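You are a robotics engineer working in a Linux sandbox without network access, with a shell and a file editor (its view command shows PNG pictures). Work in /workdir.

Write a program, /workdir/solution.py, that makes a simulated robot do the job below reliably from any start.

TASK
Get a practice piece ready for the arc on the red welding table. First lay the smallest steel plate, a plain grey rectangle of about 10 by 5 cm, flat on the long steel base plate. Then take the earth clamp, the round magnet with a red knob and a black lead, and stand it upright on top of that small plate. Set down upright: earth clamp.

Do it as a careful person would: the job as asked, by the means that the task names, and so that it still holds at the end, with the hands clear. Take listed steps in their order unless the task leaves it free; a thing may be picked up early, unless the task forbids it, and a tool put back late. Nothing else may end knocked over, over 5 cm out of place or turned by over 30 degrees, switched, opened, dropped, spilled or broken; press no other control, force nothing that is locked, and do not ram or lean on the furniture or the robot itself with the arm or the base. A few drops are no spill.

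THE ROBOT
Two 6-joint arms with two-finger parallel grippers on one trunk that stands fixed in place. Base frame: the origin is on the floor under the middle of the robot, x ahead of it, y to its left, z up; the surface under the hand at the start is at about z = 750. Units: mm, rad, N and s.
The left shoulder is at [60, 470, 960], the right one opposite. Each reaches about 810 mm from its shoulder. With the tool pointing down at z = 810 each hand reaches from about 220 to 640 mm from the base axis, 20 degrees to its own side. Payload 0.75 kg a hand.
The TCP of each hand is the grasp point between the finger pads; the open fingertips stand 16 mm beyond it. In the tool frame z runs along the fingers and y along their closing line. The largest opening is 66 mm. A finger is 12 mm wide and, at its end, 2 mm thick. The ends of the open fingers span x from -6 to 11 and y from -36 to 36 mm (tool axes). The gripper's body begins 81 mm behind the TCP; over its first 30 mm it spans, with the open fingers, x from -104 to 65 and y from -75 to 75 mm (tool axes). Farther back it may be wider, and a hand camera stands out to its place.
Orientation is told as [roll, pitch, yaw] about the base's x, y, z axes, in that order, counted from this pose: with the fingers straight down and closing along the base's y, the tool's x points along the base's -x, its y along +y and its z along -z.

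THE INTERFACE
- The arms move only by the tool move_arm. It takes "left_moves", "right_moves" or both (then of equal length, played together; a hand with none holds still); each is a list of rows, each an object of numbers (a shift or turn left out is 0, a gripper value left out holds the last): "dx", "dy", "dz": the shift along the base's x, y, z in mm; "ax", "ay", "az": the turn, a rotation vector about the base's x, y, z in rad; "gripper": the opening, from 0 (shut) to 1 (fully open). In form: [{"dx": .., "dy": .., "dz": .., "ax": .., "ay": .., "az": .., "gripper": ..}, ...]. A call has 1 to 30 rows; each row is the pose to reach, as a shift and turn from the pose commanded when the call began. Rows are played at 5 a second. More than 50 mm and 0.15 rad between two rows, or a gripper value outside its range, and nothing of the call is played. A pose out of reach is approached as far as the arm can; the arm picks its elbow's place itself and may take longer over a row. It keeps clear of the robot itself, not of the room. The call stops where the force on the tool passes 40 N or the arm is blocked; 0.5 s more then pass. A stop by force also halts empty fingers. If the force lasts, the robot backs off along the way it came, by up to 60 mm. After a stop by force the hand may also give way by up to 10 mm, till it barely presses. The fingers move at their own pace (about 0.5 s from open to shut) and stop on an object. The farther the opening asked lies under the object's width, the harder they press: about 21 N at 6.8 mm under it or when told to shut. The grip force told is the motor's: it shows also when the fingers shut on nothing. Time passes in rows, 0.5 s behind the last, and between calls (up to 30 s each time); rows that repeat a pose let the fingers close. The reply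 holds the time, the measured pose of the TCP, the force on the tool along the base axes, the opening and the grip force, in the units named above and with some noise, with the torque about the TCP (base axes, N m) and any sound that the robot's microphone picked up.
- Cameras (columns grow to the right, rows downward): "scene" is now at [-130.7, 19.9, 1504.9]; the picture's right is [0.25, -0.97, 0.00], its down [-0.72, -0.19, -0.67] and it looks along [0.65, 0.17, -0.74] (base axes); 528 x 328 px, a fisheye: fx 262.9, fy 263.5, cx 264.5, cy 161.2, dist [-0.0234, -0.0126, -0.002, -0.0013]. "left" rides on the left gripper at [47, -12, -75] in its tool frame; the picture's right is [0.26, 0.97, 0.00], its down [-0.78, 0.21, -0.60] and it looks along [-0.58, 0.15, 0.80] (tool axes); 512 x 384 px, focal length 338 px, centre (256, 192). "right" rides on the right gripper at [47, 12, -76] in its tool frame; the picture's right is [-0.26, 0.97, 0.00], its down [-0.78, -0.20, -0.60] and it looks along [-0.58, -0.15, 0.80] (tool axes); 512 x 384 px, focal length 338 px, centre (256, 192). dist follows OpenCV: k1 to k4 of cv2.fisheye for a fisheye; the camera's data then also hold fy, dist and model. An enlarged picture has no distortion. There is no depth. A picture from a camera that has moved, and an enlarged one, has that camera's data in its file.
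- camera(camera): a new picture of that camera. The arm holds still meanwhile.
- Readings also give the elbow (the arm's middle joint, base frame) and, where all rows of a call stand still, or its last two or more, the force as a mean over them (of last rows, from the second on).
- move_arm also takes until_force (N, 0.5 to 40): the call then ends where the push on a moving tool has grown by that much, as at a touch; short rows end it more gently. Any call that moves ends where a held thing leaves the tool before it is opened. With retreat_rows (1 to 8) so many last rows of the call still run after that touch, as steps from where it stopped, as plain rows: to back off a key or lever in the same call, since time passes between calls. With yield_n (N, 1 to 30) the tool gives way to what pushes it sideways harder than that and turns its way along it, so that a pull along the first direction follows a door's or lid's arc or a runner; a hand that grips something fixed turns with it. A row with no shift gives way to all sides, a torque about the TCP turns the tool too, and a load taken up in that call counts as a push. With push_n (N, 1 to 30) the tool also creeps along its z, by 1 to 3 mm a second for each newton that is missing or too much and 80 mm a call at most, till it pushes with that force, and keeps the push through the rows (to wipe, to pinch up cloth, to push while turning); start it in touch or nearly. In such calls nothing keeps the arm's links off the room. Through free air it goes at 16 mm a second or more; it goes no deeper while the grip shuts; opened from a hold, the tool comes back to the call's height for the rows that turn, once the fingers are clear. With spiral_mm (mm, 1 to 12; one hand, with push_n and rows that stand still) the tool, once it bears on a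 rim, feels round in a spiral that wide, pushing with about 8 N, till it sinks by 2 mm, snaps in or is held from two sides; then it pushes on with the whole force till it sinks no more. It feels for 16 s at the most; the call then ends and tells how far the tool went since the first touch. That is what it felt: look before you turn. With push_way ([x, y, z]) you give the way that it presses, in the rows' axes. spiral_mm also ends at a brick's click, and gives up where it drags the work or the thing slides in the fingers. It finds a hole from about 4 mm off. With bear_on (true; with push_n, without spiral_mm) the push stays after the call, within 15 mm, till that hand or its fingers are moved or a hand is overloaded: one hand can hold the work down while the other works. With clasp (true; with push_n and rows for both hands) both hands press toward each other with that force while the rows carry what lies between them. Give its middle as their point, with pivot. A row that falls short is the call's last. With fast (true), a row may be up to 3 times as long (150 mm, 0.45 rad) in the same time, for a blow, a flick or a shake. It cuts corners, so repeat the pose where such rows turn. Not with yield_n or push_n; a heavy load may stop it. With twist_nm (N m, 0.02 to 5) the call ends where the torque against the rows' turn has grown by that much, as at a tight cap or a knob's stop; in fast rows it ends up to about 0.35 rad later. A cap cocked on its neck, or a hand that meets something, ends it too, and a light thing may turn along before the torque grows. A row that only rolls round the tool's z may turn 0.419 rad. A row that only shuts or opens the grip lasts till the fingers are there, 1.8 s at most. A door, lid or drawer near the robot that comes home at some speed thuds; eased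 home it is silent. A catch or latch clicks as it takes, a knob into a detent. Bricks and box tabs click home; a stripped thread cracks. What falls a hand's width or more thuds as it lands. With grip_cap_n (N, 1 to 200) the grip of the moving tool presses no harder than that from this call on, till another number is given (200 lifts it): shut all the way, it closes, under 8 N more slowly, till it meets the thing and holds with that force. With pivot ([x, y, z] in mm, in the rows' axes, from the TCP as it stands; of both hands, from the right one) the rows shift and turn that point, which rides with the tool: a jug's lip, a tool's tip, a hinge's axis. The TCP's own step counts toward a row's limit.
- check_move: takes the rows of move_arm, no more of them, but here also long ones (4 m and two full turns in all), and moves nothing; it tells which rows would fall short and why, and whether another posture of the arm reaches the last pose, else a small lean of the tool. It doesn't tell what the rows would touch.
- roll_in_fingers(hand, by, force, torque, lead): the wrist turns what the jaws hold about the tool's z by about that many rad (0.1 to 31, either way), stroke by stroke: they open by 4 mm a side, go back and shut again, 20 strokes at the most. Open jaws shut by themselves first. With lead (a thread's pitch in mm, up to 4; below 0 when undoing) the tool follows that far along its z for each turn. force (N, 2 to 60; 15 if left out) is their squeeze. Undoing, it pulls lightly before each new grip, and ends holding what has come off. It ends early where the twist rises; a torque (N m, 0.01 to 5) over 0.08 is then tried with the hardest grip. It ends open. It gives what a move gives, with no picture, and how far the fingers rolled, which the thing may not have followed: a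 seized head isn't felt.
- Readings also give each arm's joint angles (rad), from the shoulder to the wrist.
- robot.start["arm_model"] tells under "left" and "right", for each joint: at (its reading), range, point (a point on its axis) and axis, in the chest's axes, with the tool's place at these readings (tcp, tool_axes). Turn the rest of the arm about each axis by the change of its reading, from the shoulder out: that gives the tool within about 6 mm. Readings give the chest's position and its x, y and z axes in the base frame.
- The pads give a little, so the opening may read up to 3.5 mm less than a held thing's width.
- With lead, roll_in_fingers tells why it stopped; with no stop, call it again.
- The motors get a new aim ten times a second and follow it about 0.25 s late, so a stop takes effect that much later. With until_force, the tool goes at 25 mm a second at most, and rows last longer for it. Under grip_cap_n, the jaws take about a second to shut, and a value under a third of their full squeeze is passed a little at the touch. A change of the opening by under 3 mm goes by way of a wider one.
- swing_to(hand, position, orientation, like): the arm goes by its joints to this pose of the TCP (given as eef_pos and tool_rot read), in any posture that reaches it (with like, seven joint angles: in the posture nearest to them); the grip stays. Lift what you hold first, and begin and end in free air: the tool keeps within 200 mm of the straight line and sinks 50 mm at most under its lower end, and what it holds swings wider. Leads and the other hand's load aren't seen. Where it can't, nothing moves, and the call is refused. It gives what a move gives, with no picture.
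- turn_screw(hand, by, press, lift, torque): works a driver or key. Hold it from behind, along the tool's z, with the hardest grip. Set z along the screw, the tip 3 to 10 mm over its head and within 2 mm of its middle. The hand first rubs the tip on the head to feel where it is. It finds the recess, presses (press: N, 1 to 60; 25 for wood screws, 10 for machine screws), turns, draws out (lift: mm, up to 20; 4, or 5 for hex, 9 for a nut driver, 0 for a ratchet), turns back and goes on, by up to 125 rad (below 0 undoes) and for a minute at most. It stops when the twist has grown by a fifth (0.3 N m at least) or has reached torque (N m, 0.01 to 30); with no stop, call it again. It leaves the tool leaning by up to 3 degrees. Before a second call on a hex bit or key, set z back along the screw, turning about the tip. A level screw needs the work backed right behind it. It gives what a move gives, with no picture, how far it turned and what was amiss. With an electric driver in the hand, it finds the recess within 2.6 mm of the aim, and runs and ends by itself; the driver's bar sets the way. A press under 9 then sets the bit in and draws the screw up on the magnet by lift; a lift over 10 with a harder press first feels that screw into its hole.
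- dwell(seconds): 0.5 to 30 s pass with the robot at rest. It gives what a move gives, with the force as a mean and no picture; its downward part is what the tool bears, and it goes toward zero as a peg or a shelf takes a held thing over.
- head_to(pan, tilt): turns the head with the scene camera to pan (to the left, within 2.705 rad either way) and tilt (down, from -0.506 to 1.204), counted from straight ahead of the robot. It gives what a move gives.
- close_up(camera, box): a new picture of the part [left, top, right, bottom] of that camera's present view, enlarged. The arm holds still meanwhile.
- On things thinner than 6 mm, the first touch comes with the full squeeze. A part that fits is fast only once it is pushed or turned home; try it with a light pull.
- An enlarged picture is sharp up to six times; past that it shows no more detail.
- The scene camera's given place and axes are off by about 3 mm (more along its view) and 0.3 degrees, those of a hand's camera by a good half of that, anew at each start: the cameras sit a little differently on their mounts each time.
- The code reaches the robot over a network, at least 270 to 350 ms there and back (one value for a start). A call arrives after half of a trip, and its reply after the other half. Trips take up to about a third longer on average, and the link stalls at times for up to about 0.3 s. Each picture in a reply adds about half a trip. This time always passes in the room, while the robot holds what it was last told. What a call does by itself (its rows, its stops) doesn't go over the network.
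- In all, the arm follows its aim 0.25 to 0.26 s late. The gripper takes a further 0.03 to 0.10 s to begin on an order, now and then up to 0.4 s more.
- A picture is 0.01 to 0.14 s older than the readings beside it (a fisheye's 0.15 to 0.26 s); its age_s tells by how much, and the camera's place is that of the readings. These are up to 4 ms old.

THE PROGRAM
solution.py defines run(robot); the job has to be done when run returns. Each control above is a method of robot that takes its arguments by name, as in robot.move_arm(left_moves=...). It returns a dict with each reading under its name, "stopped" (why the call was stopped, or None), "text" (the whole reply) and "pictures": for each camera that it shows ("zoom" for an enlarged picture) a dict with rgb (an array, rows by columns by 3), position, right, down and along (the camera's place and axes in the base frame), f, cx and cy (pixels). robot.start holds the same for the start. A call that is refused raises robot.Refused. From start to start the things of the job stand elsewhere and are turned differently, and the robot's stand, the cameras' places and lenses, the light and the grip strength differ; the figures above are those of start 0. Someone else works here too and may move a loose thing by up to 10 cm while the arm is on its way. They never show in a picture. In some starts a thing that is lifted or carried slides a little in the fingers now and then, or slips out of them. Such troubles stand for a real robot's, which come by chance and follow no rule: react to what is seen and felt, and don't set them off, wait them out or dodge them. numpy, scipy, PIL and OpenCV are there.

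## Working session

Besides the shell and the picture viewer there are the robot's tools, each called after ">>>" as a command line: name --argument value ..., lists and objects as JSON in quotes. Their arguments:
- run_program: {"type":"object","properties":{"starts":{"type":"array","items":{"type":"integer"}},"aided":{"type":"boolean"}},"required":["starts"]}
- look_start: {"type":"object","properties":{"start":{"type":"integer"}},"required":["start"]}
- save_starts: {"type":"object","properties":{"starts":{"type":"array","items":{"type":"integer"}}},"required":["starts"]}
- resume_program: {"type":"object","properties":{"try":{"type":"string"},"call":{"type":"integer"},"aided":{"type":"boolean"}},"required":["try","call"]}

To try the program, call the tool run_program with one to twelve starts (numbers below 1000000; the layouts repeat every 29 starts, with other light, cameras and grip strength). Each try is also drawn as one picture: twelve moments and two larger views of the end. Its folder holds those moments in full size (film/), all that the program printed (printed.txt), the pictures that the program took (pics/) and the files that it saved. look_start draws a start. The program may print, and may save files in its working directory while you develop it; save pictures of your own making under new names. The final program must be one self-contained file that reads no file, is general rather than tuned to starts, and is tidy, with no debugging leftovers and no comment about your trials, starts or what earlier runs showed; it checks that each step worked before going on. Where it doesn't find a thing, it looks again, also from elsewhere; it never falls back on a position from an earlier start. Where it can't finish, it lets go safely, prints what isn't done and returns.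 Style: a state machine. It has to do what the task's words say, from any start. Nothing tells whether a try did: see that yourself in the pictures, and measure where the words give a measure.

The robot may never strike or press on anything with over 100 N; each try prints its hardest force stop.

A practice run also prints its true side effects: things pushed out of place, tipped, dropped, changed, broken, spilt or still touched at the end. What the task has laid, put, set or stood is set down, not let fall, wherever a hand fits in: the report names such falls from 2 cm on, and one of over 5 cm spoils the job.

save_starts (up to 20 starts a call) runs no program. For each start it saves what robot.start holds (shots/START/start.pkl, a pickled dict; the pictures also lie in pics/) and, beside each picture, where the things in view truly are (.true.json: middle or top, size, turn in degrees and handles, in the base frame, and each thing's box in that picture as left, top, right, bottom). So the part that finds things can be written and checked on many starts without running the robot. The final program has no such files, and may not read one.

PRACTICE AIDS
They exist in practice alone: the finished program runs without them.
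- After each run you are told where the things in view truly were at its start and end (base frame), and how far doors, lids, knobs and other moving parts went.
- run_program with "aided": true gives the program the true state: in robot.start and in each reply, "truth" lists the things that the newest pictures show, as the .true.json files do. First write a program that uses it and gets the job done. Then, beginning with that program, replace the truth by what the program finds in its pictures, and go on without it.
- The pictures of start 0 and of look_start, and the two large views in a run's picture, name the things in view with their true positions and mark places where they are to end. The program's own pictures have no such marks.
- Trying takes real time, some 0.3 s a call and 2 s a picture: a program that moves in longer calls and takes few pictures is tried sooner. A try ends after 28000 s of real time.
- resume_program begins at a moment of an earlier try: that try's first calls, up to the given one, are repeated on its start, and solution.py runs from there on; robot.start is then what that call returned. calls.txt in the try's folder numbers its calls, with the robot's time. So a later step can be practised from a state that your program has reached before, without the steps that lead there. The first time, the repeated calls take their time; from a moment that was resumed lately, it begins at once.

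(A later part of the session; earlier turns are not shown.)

>>> run_program --starts '[1035,1037,1038,1039,1041,1042,1043,1044,1045,1046]'

```text
start 1035: the program ran to its end; ended at 226 s after 140 calls; force stops 0; side effects: none; picture: runs/018_start1035/film.png
truly, at the start (base frame, mm): steel coupon middle [364.0, 253.0, 753.0], turned -88.0 degrees; steel base plate middle [517.0, 59.0, 754.0], turned -90.0 degrees; magnetic earth clamp middle [309.0, 59.0, 808.0], turned -90.0 degrees; sanding block middle [301.0, 50.0, 765.0], turned -90.0 degrees; gas nozzle middle [473.0, 371.0, 762.0], turned -40.0 degrees; thin test plate middle [552.0, -48.0, 769.0], turned -95.0 degrees; thick test plate middle [548.0, -53.0, 762.0], turned -87.0 degrees; welded test plate middle [568.0, -55.0, 774.0], turned -52.0 degrees; torch trigger middle [646.0, 401.0, 766.0], slid to -0.0 (shut 0.0, open 5.0); welding torch middle [626.0, 390.0, 765.0], turned -40.0 degrees
truly, at the end (base frame, mm): steel coupon middle [489.0, 241.0, 761.0], turned -1.0 degrees; steel base plate middle [517.0, 59.0, 754.0], turned -90.0 degrees; magnetic earth clamp middle [502.0, 246.0, 792.0], turned -69.0 degrees; gas nozzle middle [473.0, 371.0, 762.0], turned -40.0 degrees; torch trigger middle [646.0, 401.0, 766.0], slid to -0.0 (shut 0.0, open 5.0); welding torch middle [626.0, 390.0, 765.0], turned -40.0 degrees
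truly, parts that move: torch trigger slides from 0 (shut) to 5 (open) mm: -0 at the start, -0 to -0 on the way, -0 at the end
test: belief off by [31.0, 34.0, 0.0]
reach_coupon: the small plate is not seen where it was
test: let go at 32 [399.6, 204.42, 794.47, -1.06, -0.0]
carry_coupon: test drop
test: belief off by [38.0, 7.0, 0.0]
reach_clamp: the clamp is not seen where it was
Done.

start 1037: the program ran to its end; ended at 207 s after 126 calls; force stops 0; side effects: none; picture: runs/018_start1037/film.png
truly, at the start (base frame, mm): steel coupon middle [335.0, 175.0, 753.0], turned -108.0 degrees; steel base plate middle [567.0, 9.0, 754.0], turned -90.0 degrees; magnetic earth clamp middle [359.0, 9.0, 808.0], turned -90.0 degrees; sanding block middle [351.0, 0.0, 765.0], turned -90.0 degrees; thin test plate middle [602.0, -98.0, 769.0], turned -95.0 degrees; thick test plate middle [598.0, -103.0, 762.0], turned -87.0 degrees; welded test plate middle [618.0, -105.0, 774.0], turned -52.0 degrees; gas nozzle middle [523.0, 321.0, 762.0], turned -40.0 degrees; torch trigger middle [696.0, 351.0, 766.0], slid to -0.0 (shut 0.0, open 5.0); welding torch middle [676.0, 340.0, 765.0], turned -40.0 degrees
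truly, at the end (base frame, mm): steel coupon middle [544.0, 185.0, 761.0], turned -179.0 degrees; steel base plate middle [567.0, 9.0, 754.0], turned -90.0 degrees; magnetic earth clamp middle [554.0, 191.0, 792.0], turned -68.0 degrees; gas nozzle middle [523.0, 321.0, 762.0], turned -40.0 degrees
truly, parts that move: torch trigger slides from 0 (shut) to 5 (open) mm: -0 at the start, -0 to -0 on the way, -0 at the end
test: belief off by [-10.0, 24.0, 0.0]
test: let go at 17 [461.84, 180.21, 794.51, 0.42, 0.05]
carry_coupon: test drop
test: belief off by [38.0, 10.0, 0.0]
reach_clamp: the clamp is not seen where it was
Done.

start 1038: the program ran to its end; ended at 231 s after 134 calls; force stops 0; side effects: none; picture: runs/018_start1038/film.png
truly, at the start (base frame, mm): steel coupon middle [292.0, 155.0, 753.0], turned 84.0 degrees; steel base plate middle [517.0, 9.0, 754.0], turned -90.0 degrees; magnetic earth clamp middle [309.0, 9.0, 808.0], turned -90.0 degrees; thin test plate middle [552.0, -98.0, 769.0], turned -95.0 degrees; thick test plate middle [548.0, -103.0, 762.0], turned -87.0 degrees; sanding block middle [301.0, 0.0, 765.0], turned -90.0 degrees; welded test plate middle [568.0, -105.0, 774.0], turned -52.0 degrees; gas nozzle middle [473.0, 321.0, 762.0], turned -40.0 degrees; torch trigger middle [646.0, 351.0, 766.0], slid to -0.0 (shut 0.0, open 5.0); welding torch middle [626.0, 340.0, 765.0], turned -40.0 degrees
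truly, at the end (base frame, mm): steel coupon middle [491.0, 192.0, 761.0], turned -180.0 degrees; steel base plate middle [517.0, 9.0, 754.0], turned -90.0 degrees; magnetic earth clamp middle [502.0, 199.0, 792.0], turned -70.0 degrees; gas nozzle middle [473.0, 321.0, 762.0], turned -40.0 degrees; torch trigger middle [646.0, 351.0, 766.0], slid to -0.0 (shut 0.0, open 5.0); welding torch middle [626.0, 340.0, 765.0], turned -40.0 degrees; tacked steel tee middle [700.0, -450.0, 778.0], turned -90.0 degrees
truly, parts that move: torch trigger slides from 0 (shut) to 5 (open) mm: -0 at the start, -0 to -0 on the way, -0 at the end
test: belief off by [14.0, -3.0, 0.0]
reach_coupon: the small plate is not seen where it was
test: let go at 29 [399.21, 178.14, 794.6, -0.68, -0.01]
carry_coupon: test drop
test: belief off by [14.0, 45.0, 0.0]
reach_clamp: the clamp is not seen where it was
Done.

start 1039: the program ran to its end; ended at 223 s after 140 calls; force stops 0; side effects: none; picture: runs/018_start1039/film.png
truly, at the start (base frame, mm): steel coupon middle [288.0, 203.0, 753.0], turned -72.0 degrees; steel base plate middle [517.0, 9.0, 754.0], turned -90.0 degrees; magnetic earth clamp middle [309.0, 9.0, 808.0], turned -90.0 degrees; sanding block middle [301.0, 0.0, 765.0], turned -90.0 degrees; gas nozzle middle [473.0, 321.0, 762.0], turned -40.0 degrees; thin test plate middle [552.0, -98.0, 769.0], turned -95.0 degrees; thick test plate middle [548.0, -103.0, 762.0], turned -87.0 degrees; welded test plate middle [568.0, -105.0, 774.0], turned -52.0 degrees; torch trigger middle [646.0, 351.0, 766.0], slid to -0.0 (shut 0.0, open 5.0); welding torch middle [626.0, 340.0, 765.0], turned -40.0 degrees
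truly, at the end (base frame, mm): steel coupon middle [491.0, 189.0, 761.0], turned 0.0 degrees; steel base plate middle [517.0, 9.0, 754.0], turned -90.0 degrees; magnetic earth clamp middle [503.0, 196.0, 792.0], turned -68.0 degrees; gas nozzle middle [473.0, 321.0, 762.0], turned -40.0 degrees; torch trigger middle [646.0, 351.0, 766.0], slid to -0.0 (shut 0.0, open 5.0); welding torch middle [626.0, 340.0, 765.0], turned -40.0 degrees; tacked steel tee middle [700.0, -450.0, 778.0], turned -90.0 degrees
truly, parts that move: torch trigger slides from 0 (shut) to 5 (open) mm: -0 at the start, -0 to -0 on the way, -0 at the end
test: belief off by [48.0, 0.0, 0.0]
reach_coupon: the small plate is not seen where it was
test: let go at 0 [421.0, 182.2, 786.69, -0.34, -0.01]
carry_coupon: test drop
test: belief off by [33.0, 12.0, 0.0]
reach_clamp: the clamp is not seen where it was
Done.

start 1041: the program ran to its end; ended at 194 s after 123 calls; force stops 0; side effects: none; picture: runs/018_start1041/film.png
truly, at the start (base frame, mm): steel coupon middle [256.0, 223.0, 753.0], turned 169.0 degrees; steel base plate middle [517.0, 9.0, 754.0], turned -90.0 degrees; magnetic earth clamp middle [309.0, 9.0, 808.0], turned -90.0 degrees; sanding block middle [301.0, 0.0, 765.0], turned -90.0 degrees; gas nozzle middle [473.0, 321.0, 762.0], turned -40.0 degrees; thin test plate middle [552.0, -98.0, 769.0], turned -95.0 degrees; thick test plate middle [548.0, -103.0, 762.0], turned -87.0 degrees; welded test plate middle [568.0, -105.0, 774.0], turned -52.0 degrees; torch trigger middle [646.0, 351.0, 766.0], slid to -0.0 (shut 0.0, open 5.0); welding torch middle [626.0, 340.0, 765.0], turned -40.0 degrees
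truly, at the end (base frame, mm): steel coupon middle [490.0, 184.0, 761.0], turned 179.0 degrees; steel base plate middle [517.0, 9.0, 754.0], turned -90.0 degrees; magnetic earth clamp middle [505.0, 188.0, 792.0], turned -68.0 degrees; gas nozzle middle [473.0, 321.0, 762.0], turned -40.0 degrees; torch trigger middle [646.0, 351.0, 766.0], slid to -0.0 (shut 0.0, open 5.0); welding torch middle [626.0, 340.0, 765.0], turned -40.0 degrees; tacked steel tee middle [700.0, -450.0, 778.0], turned -90.0 degrees
truly, parts that move: torch trigger slides from 0 (shut) to 5 (open) mm: -0 at the start, -0 to -0 on the way, -0 at the end
test: belief off by [5.0, 13.0, 0.0]
test: let go at 16 [414.79, 191.3, 787.54, -0.05, -0.0]
carry_coupon: test drop
test: belief off by [21.0, -11.0, 0.0]
Done.

start 1042: the program ran to its end; ended at 194 s after 121 calls; force stops 0; side effects: none; picture: runs/018_start1042/film.png
truly, at the start (base frame, mm): steel coupon middle [327.0, 194.0, 753.0], turned 165.0 degrees; steel base plate middle [567.0, -41.0, 754.0], turned -90.0 degrees; magnetic earth clamp middle [359.0, -41.0, 808.0], turned -90.0 degrees; gas nozzle middle [523.0, 271.0, 762.0], turned -40.0 degrees; sanding block middle [351.0, -50.0, 765.0], turned -90.0 degrees; thin test plate middle [602.0, -148.0, 769.0], turned -95.0 degrees; thick test plate middle [598.0, -153.0, 762.0], turned -87.0 degrees; welded test plate middle [618.0, -155.0, 774.0], turned -52.0 degrees; torch trigger middle [696.0, 301.0, 766.0], slid to -0.0 (shut 0.0, open 5.0); welding torch middle [676.0, 290.0, 765.0], turned -40.0 degrees
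truly, at the end (base frame, mm): steel coupon middle [540.0, 147.0, 761.0], turned -169.0 degrees; steel base plate middle [567.0, -41.0, 754.0], turned -90.0 degrees; magnetic earth clamp middle [533.0, 136.0, 793.0], turned -76.0 degrees; gas nozzle middle [523.0, 271.0, 762.0], turned -40.0 degrees
truly, parts that move: torch trigger slides from 0 (shut) to 5 (open) mm: -0 at the start, -0 to -0 on the way, -0 at the end
test: belief off by [-10.0, 47.0, 0.0]
reach_coupon: the small plate is not seen where it was
test: let go at -13 [484.06, 132.84, 788.11, -0.05, -0.12]
carry_coupon: test drop
test: belief off by [21.0, 14.0, 0.0]
stand_clamp: the left arm stopped in row 1 (left hand): the held thing left the tool; the commanded pose is now the measured one
Done.

start 1043: the program ran to its end; ended at 246 s after 145 calls; force stops 0; side effects: none; picture: runs/018_start1043/film.png
truly, at the start (base frame, mm): steel coupon middle [337.0, 157.0, 753.0], turned 68.0 degrees; steel base plate middle [567.0, -41.0, 754.0], turned -90.0 degrees; magnetic earth clamp middle [359.0, -41.0, 808.0], turned -90.0 degrees; sanding block middle [351.0, -50.0, 765.0], turned -90.0 degrees; thin test plate middle [602.0, -148.0, 769.0], turned -95.0 degrees; thick test plate middle [598.0, -153.0, 762.0], turned -87.0 degrees; welded test plate middle [618.0, -155.0, 774.0], turned -52.0 degrees; gas nozzle middle [523.0, 271.0, 762.0], turned -40.0 degrees
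truly, at the end (base frame, mm): steel coupon middle [546.0, 136.0, 761.0], turned -1.0 degrees; steel base plate middle [567.0, -41.0, 754.0], turned -90.0 degrees; magnetic earth clamp middle [558.0, 133.0, 796.0], turned -70.0 degrees; gas nozzle middle [523.0, 271.0, 762.0], turned -40.0 degrees
truly, parts that move: torch trigger slides from 0 (shut) to 5 (open) mm: -0 at the start, -0 to -0 on the way, -0 at the end
test: belief off by [3.0, 30.0, 0.0]
reach_coupon: the small plate is not seen where it was
test: let go at 18 [454.41, 138.25, 789.47, 0.39, -0.06]
carry_coupon: test drop
test: belief off by [16.0, 10.0, 0.0]
aim_clamp: the clamp has tipped in the fingers
Done.

start 1044: the program ran to its end; ended at 210 s after 131 calls; force stops 0; side effects: none; picture: runs/018_start1044/film.png
truly, at the start (base frame, mm): steel coupon middle [347.0, 149.0, 753.0], turned -21.0 degrees; steel base plate middle [517.0, 9.0, 754.0], turned -90.0 degrees; magnetic earth clamp middle [309.0, 9.0, 808.0], turned -90.0 degrees; gas nozzle middle [473.0, 321.0, 762.0], turned -40.0 degrees; sanding block middle [301.0, 0.0, 765.0], turned -90.0 degrees; torch trigger middle [646.0, 351.0, 766.0], slid to -0.0 (shut 0.0, open 5.0); welding torch middle [626.0, 340.0, 765.0], turned -40.0 degrees; thin test plate middle [552.0, -98.0, 769.0], turned -95.0 degrees; thick test plate middle [548.0, -103.0, 762.0], turned -87.0 degrees; welded test plate middle [568.0, -105.0, 774.0], turned -52.0 degrees
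truly, at the end (base frame, mm): steel coupon middle [492.0, 184.0, 761.0], turned 0.0 degrees; steel base plate middle [517.0, 9.0, 754.0], turned -90.0 degrees; magnetic earth clamp middle [506.0, 188.0, 792.0], turned -68.0 degrees; gas nozzle middle [473.0, 321.0, 762.0], turned -40.0 degrees; torch trigger middle [646.0, 351.0, 766.0], slid to -0.0 (shut 0.0, open 5.0); welding torch middle [626.0, 340.0, 765.0], turned -40.0 degrees; tacked steel tee middle [700.0, -450.0, 778.0], turned -90.0 degrees
truly, parts that move: torch trigger slides from 0 (shut) to 5 (open) mm: -0 at the start, -0 to -0 on the way, -0 at the end
test: belief off by [26.0, 18.0, 0.0]
test: let go at 10 [417.04, 161.63, 797.96, -0.2, -0.01]
carry_coupon: test drop
test: belief off by [16.0, 37.0, 0.0]
reach_clamp: the clamp is not seen where it was
Done.

start 1045: the program ran to its end; ended at 242 s after 142 calls; force stops 0; side effects: none; picture: runs/018_start1045/film.png
truly, at the start (base frame, mm): steel coupon middle [341.0, 145.0, 753.0], turned 88.0 degrees; steel base plate middle [567.0, 9.0, 754.0], turned -90.0 degrees; magnetic earth clamp middle [359.0, 9.0, 808.0], turned -90.0 degrees; sanding block middle [351.0, 0.0, 765.0], turned -90.0 degrees; gas nozzle middle [523.0, 321.0, 762.0], turned -40.0 degrees; thin test plate middle [602.0, -98.0, 769.0], turned -95.0 degrees; thick test plate middle [598.0, -103.0, 762.0], turned -87.0 degrees; welded test plate middle [618.0, -105.0, 774.0], turned -52.0 degrees; torch trigger middle [696.0, 351.0, 766.0], slid to -0.0 (shut 0.0, open 5.0); welding torch middle [676.0, 340.0, 765.0], turned -40.0 degrees
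truly, at the end (base frame, mm): steel coupon middle [534.0, 188.0, 761.0], turned 180.0 degrees; steel base plate middle [567.0, 9.0, 754.0], turned -90.0 degrees; magnetic earth clamp middle [545.0, 195.0, 792.0], turned -69.0 degrees; gas nozzle middle [523.0, 321.0, 762.0], turned -40.0 degrees
truly, parts that move: torch trigger slides from 0 (shut) to 5 (open) mm: -0 at the start, -0 to -0 on the way, -0 at the end
test: belief off by [1.0, 22.0, 0.0]
reach_coupon: the small plate is not seen where it was
test: let go at -6 [472.6, 180.25, 795.45, -0.43, -0.01]
carry_coupon: test drop
test: belief off by [44.0, -22.0, 0.0]
reach_clamp: the clamp is not seen where it was
Done.

start 1046: the program ran to its end; ended at 179 s after 110 calls; force stops 0; side effects: none; picture: runs/018_start1046/film.png
truly, at the start (base frame, mm): steel coupon middle [257.0, 139.0, 753.0], turned 96.0 degrees; steel base plate middle [517.0, 9.0, 754.0], turned -90.0 degrees; magnetic earth clamp middle [309.0, 9.0, 808.0], turned -90.0 degrees; sanding block middle [301.0, 0.0, 765.0], turned -90.0 degrees; gas nozzle middle [473.0, 321.0, 762.0], turned -40.0 degrees; thin test plate middle [552.0, -98.0, 769.0], turned -95.0 degrees; thick test plate middle [548.0, -103.0, 762.0], turned -87.0 degrees; welded test plate middle [568.0, -105.0, 774.0], turned -52.0 degrees; torch trigger middle [646.0, 351.0, 766.0], slid to -0.0 (shut 0.0, open 5.0); welding torch middle [626.0, 340.0, 765.0], turned -40.0 degrees
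truly, at the end (base frame, mm): steel coupon middle [491.0, 189.0, 761.0], turned 179.0 degrees; steel base plate middle [517.0, 9.0, 754.0], turned -90.0 degrees; magnetic earth clamp middle [504.0, 194.0, 792.0], turned -69.0 degrees; gas nozzle middle [473.0, 321.0, 762.0], turned -40.0 degrees; torch trigger middle [646.0, 351.0, 766.0], slid to -0.0 (shut 0.0, open 5.0); welding torch middle [626.0, 340.0, 765.0], turned -40.0 degrees
truly, parts that move: torch trigger slides from 0 (shut) to 5 (open) mm: -0 at the start, -0 to -0 on the way, -0 at the end
test: belief off by [-6.0, 48.0, 0.0]
test: let go at 4 [419.09, 191.92, 791.58, -0.35, -0.01]
carry_coupon: test drop
test: belief off by [-2.0, 17.0, 0.0]
Done.
```

```bash
cd /workdir; for n in 1042 1043; do echo == $n; awk '/state lift_clamp/{f=1} f' runs/018_start$n/trace.txt | grep -v "^ *sides\|reg \|spot\|clamp parts" | cut -c1-170 | tr -s ' '; done
```

```text
== 1042
 state lift_clamp
#102 t=161.7 l n=3 [346.46 -41.92 825.35 -0.8 -0.19] F [-7.3, 13.5, -7.1] w 29.3 
#103 t=163.1 l n=3 [346.76 -40.79 827.03 -0.8 -0.18] F [-4.3, 7.7, -10.1] w 29.3 
#104 t=164.6 l n=3 [347.41 -41.39 832.5 -0.79 -0.18] F [-3.2, 6.8, -9.5] w 29.3 
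 state carry_clamp
 path [33.5 33.5 26. 26. 26. 26. 26. 26. 26. 26. 26. 26. 26. 26. 26. 26. 26. 26. 26. 26. ]
#105 t=166.3 l n=4 [347.71 -40.83 839.42 -0.79 -0.17] F [-0.2, 0.5, -11.5] w 29.3 
#106 t=167.7 l n=3 [347.34 -40.41 843.73 -0.79 -0.18] F [17.2, -28.6, -7.5] w 29.3 
#107 t=170.0 l n=7 [383.51 21.91 840.85 -0.7 -0.18] F [14.2, -22.6, -7.5] w 29.4 
#108 t=172.2 l n=7 [429.31 90.81 840.41 -0.6 -0.19] F [15.8, -17.8, -7.7] w 28.2 
#109 t=174.2 l n=6 [471.52 136.06 846.37 -0.51 -0.22] F [-13.7, 11.3, -4.5] w 28.2 
#110 t=176.0 l n=5 [504.12 136.7 839.39 -0.43 -0.2 ] F [-18.7, 14.7, -1.9] w 28.2 
#111 camera left 
 held 0.65 [12.05 2.38 14.4 ] [-0.2 0.04 -0.98] [494.16 137.36 775.3 ]
#112 t=180.1 l n=6 [535.95 134.48 850.76 -0.41 -0.21] F [-20.6, 15.0, -0.2] w 0.0 
 state aim_clamp
#113 camera left 
 held 0.42 [ 20.88 -10.24 35.13] [-0.26 -0.07 -0.96] [520.02 133.23 765.21]
#114 close_up scene 
 under [0.57 0.57 0.57 0.59 0.6 0.61]
 coupon under clamp [3.93 7.53 0. ]
 state stand_clamp
#115 t=184.1 l n=2 [537.85 133.35 851.05 -0.4 -0.22] F [10.0, -7.5, 2.6] w 0.0 stopped in row 1 (left hand): the held thing left the tool; the commanded pose is now the m
 SETBACK the left arm stopped in row 1 (left hand): the held thing left the tool; the commanded pose is now the measured one
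 state recover
 state let_go
#116 t=186.2 l n=4 [537.31 133.44 850.98 -0.4 -0.21] F [-9.2, 5.8, -1.9] w 65.7 
#117 t=188.4 l n=7 [525.14 139.61 910.25 -0.4 -0.2 ] F [0.1, 2.8, -9.1] w 65.7 
 state survey
#118 t=192.0 l n=14 [ 331.34 466.15 1022.67 -0. -0.03] F [14.8, -1.2, 2.5] w 65.7 
#119 close_up scene 
#120 close_up scene 
#121 close_up scene 
 under [0.57 0.57 0.57 0.57 0.57 0.57]
 found slab([566.71 -43.36 758. ] 90.0) slab([539.41 145.35 764. ] 11.3) clamp([522.46 129.83 810.57] [ 0.03 -0.1 0.99])
 state _ch
 stands [-20.45 -7.21 0. ] 763.81 5.76
 cpu 23.36
== 1043
 state lift_clamp
#108 t=184.3 l n=3 [346.42 -36.01 820.42 -0.59 -0.28] F [-0.5, 4.3, -5.2] w 28.2 
#109 t=185.9 l n=3 [346.84 -36.06 822.92 -0.6 -0.27] F [1.7, -1.4, -12.0] w 28.2 
#110 t=187.3 l n=3 [347.7 -37.59 831.78 -0.6 -0.27] F [1.9, -2.1, -12.4] w 28.2 
 state carry_clamp
 path [32.78 32.78 26. 26. 26. 26. 26. 26. 26. 26. 26. 26. 26. 26. 26. 26. 26. 26. 26. 26. ]
#111 t=189.6 l n=4 [348.48 -38.39 845.35 -0.6 -0.29] F [5.1, -6.9, -11.0] w 30.5 
#112 t=191.9 l n=7 [384.81 25.52 839.27 -0.51 -0.27] F [11.8, -19.6, -8.3] w 30.4 
#113 t=194.3 l n=7 [431.18 92.06 839.06 -0.4 -0.28] F [5.2, -8.0, -9.2] w 30.4 
#114 t=196.6 l n=7 [477.66 136.34 847.25 -0.31 -0.32] F [-13.3, 10.3, -2.7] w 30.4 
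#115 t=198.5 l n=5 [509.91 136.98 838.77 -0.22 -0.3 ] F [-15.8, 12.8, -1.7] w 30.4 
#116 camera left 
 held 0.59 [-5.76 -0.16 1.41] [-0.45 -0.14 -0.88] [508.95 141.26 792.97]
#117 t=202.3 l n=4 [524.66 137.04 821.77 -0.21 -0.45] F [12.8, -10.8, -5.4] w 30.4 
 state aim_clamp
#118 camera left 
 held 0.58 [-5.52 -0.47 1.76] [-0.46 -0.14 -0.88] [531.21 142.14 776.09]
#119 close_up scene 
 under [0.61 0.61 0.61 0.61 0.61 0.61]
 coupon under clamp [ 0.16 -0.01 0. ]
 SETBACK the clamp has tipped in the fingers
 state recover
 state carry_clamp
 path [26. 26. 26.]
#120 t=207.2 l n=4 [525.03 134.61 827.3 -0.21 -0.45] F [-1.6, -0.2, -12.1] w 30.4 
#121 t=208.7 l n=3 [523.66 136.93 836. -0.21 -0.46] F [15.9, -15.6, -7.9] w 30.4 
#122 t=210.2 l n=3 [504.89 135.52 836.78 -0.21 -0.47] F [15.6, -13.4, -8.3] w 30.4 
#123 camera left 
 held 0.58 [-5.87 -0.49 1.56] [-0.47 -0.15 -0.87] [511.47 141.5 791.63]
#124 t=214.0 l n=4 [523.77 129.57 840.57 -0.22 -0.51] F [-13.6, 10.7, 0.7] w 30.4 
 state aim_clamp
#125 camera left 
 held 0.57 [-5.9 -0.04 1.74] [-0.47 -0.14 -0.87] [531.1 133.41 795.64]
#126 close_up scene 
 under [0.6 0.6 0.6 0.6 0.6 0.6]
 coupon under clamp [0.01 0.01 0. ]
 state stand_clamp
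#127 t=219.1 l n=5 [536.46 130.29 827.3 -0.22 -0.5 ] F [-15.5, 12.4, 0.0] w 30.4 
#128 t=220.4 l n=2 [534.71 132.74 823.63 -0.22 -0.49] F [-0.9, -0.2, 1.1] w 30.4 
#129 t=221.7 l n=2 [534.48 134.33 819.73 -0.22 -0.49] F [1.8, -1.3, 3.5] w 30.4 
#130 t=223.0 l n=2 [534.3 134.53 817.41 -0.21 -0.49] F [-9.8, 10.1, 1.8] w 30.4 
#131 t=224.3 l n=2 [536.12 130.84 817.81 -0.22 -0.5 ] F [-14.3, 11.4, 1.5] w 30.4 
#132 t=225.6 l n=2 [536.5 130.21 816.61 -0.22 -0.5 ] F [-7.7, 6.9, 3.0] w 30.4 
#133 t=226.9 l n=2 [536.72 129.96 814.41 -0.22 -0.5 ] F [-7.0, 6.7, 2.0] w 30.4 
#134 t=228.3 l n=2 [537.29 129.12 813.32 -0.22 -0.51] F [-3.0, 2.6, 3.3] w 30.4 
#135 t=229.6 l n=2 [537.28 129.04 811.03 -0.22 -0.5 ] F [-4.7, 2.0, 2.7] w 30.4 
#136 t=230.9 l n=2 [537.97 129.07 809.71 -0.22 -0.51] F [-4.4, 2.5, 4.4] w 30.4 
#137 t=232.2 l n=2 [538.29 128.9 809.7 -0.22 -0.51] F [-5.0, 4.1, 5.9] w 30.4 
#138 t=233.4 l n=2 [539.27 128.19 809.68 -0.22 -0.52] F [-0.9, -1.2, 7.2] w 30.4 
#139 t=234.7 l n=2 [538.81 128.3 809.8 -0.22 -0.51] F [-5.7, 4.0, -0.2] w 30.4 
 touch 0.41 2.
 state let_go
#140 t=236.7 l n=4 [538.55 128.65 809.71 -0.23 -0.51] F [-1.9, 2.8, -0.3] w 66.1 
#141 t=239.8 l n=11 [479.07 143.66 915.91 -0.23 -0.5 ] F [11.4, -11.2, -3.6] w 66.1 
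 state survey
#142 t=243.3 l n=13 [ 332.02 468.42 1015.4 0.01 -0.01] F [0.9, -1.3, -7.5] w 66.1 
#143 close_up scene 
#144 close_up scene 
#145 close_up scene 
 under [0.58 0.59 0.59 0.59 0.59 0.59]
 found slab([562.71 -41.03 758. ] 89.7) slab([543.01 136.68 764. ] -1.1) clamp([550.23 129.81 804.74] [-0.04 -0.11 0.99])
 state _ch
 stands [ 3.7 -2.83 0. ] 758.04 6.53
 cpu 26.56
```

```bash
cd /workdir; sed -n '138,143p' runs/018_start1043/calls.txt | cut -c1-200; cat > solution.py <<'E'
import numpy as np
def run(robot):
    def mv(rows,**k):
        r=robot.move_arm(left_moves=rows,**k);print(np.round(r['left_eef_pos'],1).tolist(),np.round(r['left_force'],1).tolist(),r['left_gripper_width'],r['stopped']);return r
    for _ in range(2): mv([{'dz':10},{'dz':20},{'dz':20}])
    mv([{'gripper':0}]*4)
    for i in range(24):
        r=mv([{'dz':-4.0}]*2)
        if r['left_force'][2]>24: break
    mv([{'dz':20},{'dz':40},{'dz':70},{'dz':100}])
    mv([{'dx':-20*i,'dy':30*i,'dz':10*i} for i in range(1,8)])
E
```

```text
138 233.4 s move_arm
139 234.7 s move_arm
140 236.7 s move_arm
141 239.8 s move_arm
142 243.3 s move_arm
143 243.7 s close_up
```

>>> resume_program --try "018_start1043" --call 140

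```text
start 1043: the program ran to its end; ended at 260 s after 16 calls; force stops 0; side effects: none; picture: runs/019_start1043/film.png
truly, at the start (base frame, mm): steel coupon middle [337.0, 157.0, 753.0], turned 68.0 degrees; steel base plate middle [567.0, -41.0, 754.0], turned -90.0 degrees; magnetic earth clamp middle [359.0, -41.0, 808.0], turned -90.0 degrees; sanding block middle [351.0, -50.0, 765.0], turned -90.0 degrees; thin test plate middle [602.0, -148.0, 769.0], turned -95.0 degrees; thick test plate middle [598.0, -153.0, 762.0], turned -87.0 degrees; welded test plate middle [618.0, -155.0, 774.0], turned -52.0 degrees; gas nozzle middle [523.0, 271.0, 762.0], turned -40.0 degrees
truly, at the end (base frame, mm): steel coupon middle [561.0, 127.0, 761.0], turned 2.0 degrees; steel base plate middle [567.0, -41.0, 754.0], turned -90.0 degrees; magnetic earth clamp middle [574.0, 125.0, 796.0], turned -67.0 degrees; gas nozzle middle [523.0, 271.0, 762.0], turned -40.0 degrees; torch trigger middle [696.0, 301.0, 766.0], slid to -0.0 (shut 0.0, open 5.0); welding torch middle [676.0, 290.0, 765.0], turned -40.0 degrees; sanding block middle [351.0, -50.0, 765.0], turned -90.0 degrees
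truly, parts that move: torch trigger slides from 0 (shut) to 5 (open) mm: -0 at the start, -0 to -0 on the way, -0 at the end
[532.2, 122.5, 815.5] [-0.5, 0.7, -8.0] 66.1 None
[532.7, 121.9, 835.2] [-2.2, 0.8, -9.1] 66.1 None
[532.7, 122.0, 836.3] [-2.4, 2.0, -1.6] 28.2 None
[533.9, 121.0, 842.1] [-2.0, 1.4, -1.4] 0.0 stopped in row 2 (left hand): the held thing left the tool; the commanded pose is now the measured one
[534.3, 120.6, 842.3] [1.0, 0.2, 2.7] 0.0 None
[535.3, 119.8, 842.6] [4.2, -3.8, 4.4] 0.0 None
[536.0, 119.4, 842.8] [0.2, -1.5, 8.6] 0.0 None
[536.8, 118.5, 842.4] [0.0, -1.2, 9.9] 0.0 None
[537.3, 118.0, 842.3] [-5.1, 2.4, 12.4] 0.0 None
[538.7, 117.1, 842.4] [-4.4, 3.4, 15.3] 0.0 None
[540.0, 116.3, 842.3] [-5.6, 3.9, 17.9] 0.0 None
[540.7, 115.4, 842.3] [-8.6, 6.5, 19.9] 0.0 None
[541.9, 114.6, 842.3] [-7.0, 4.2, 22.5] 0.0 None
[542.8, 113.8, 842.2] [-4.5, 3.2, 24.3] 0.0 None
[532.3, 121.7, 882.7] [-0.8, 1.4, -7.1] 0.0 None
[399.4, 325.0, 978.2] [10.6, -6.7, -1.3] 0.0 None
```

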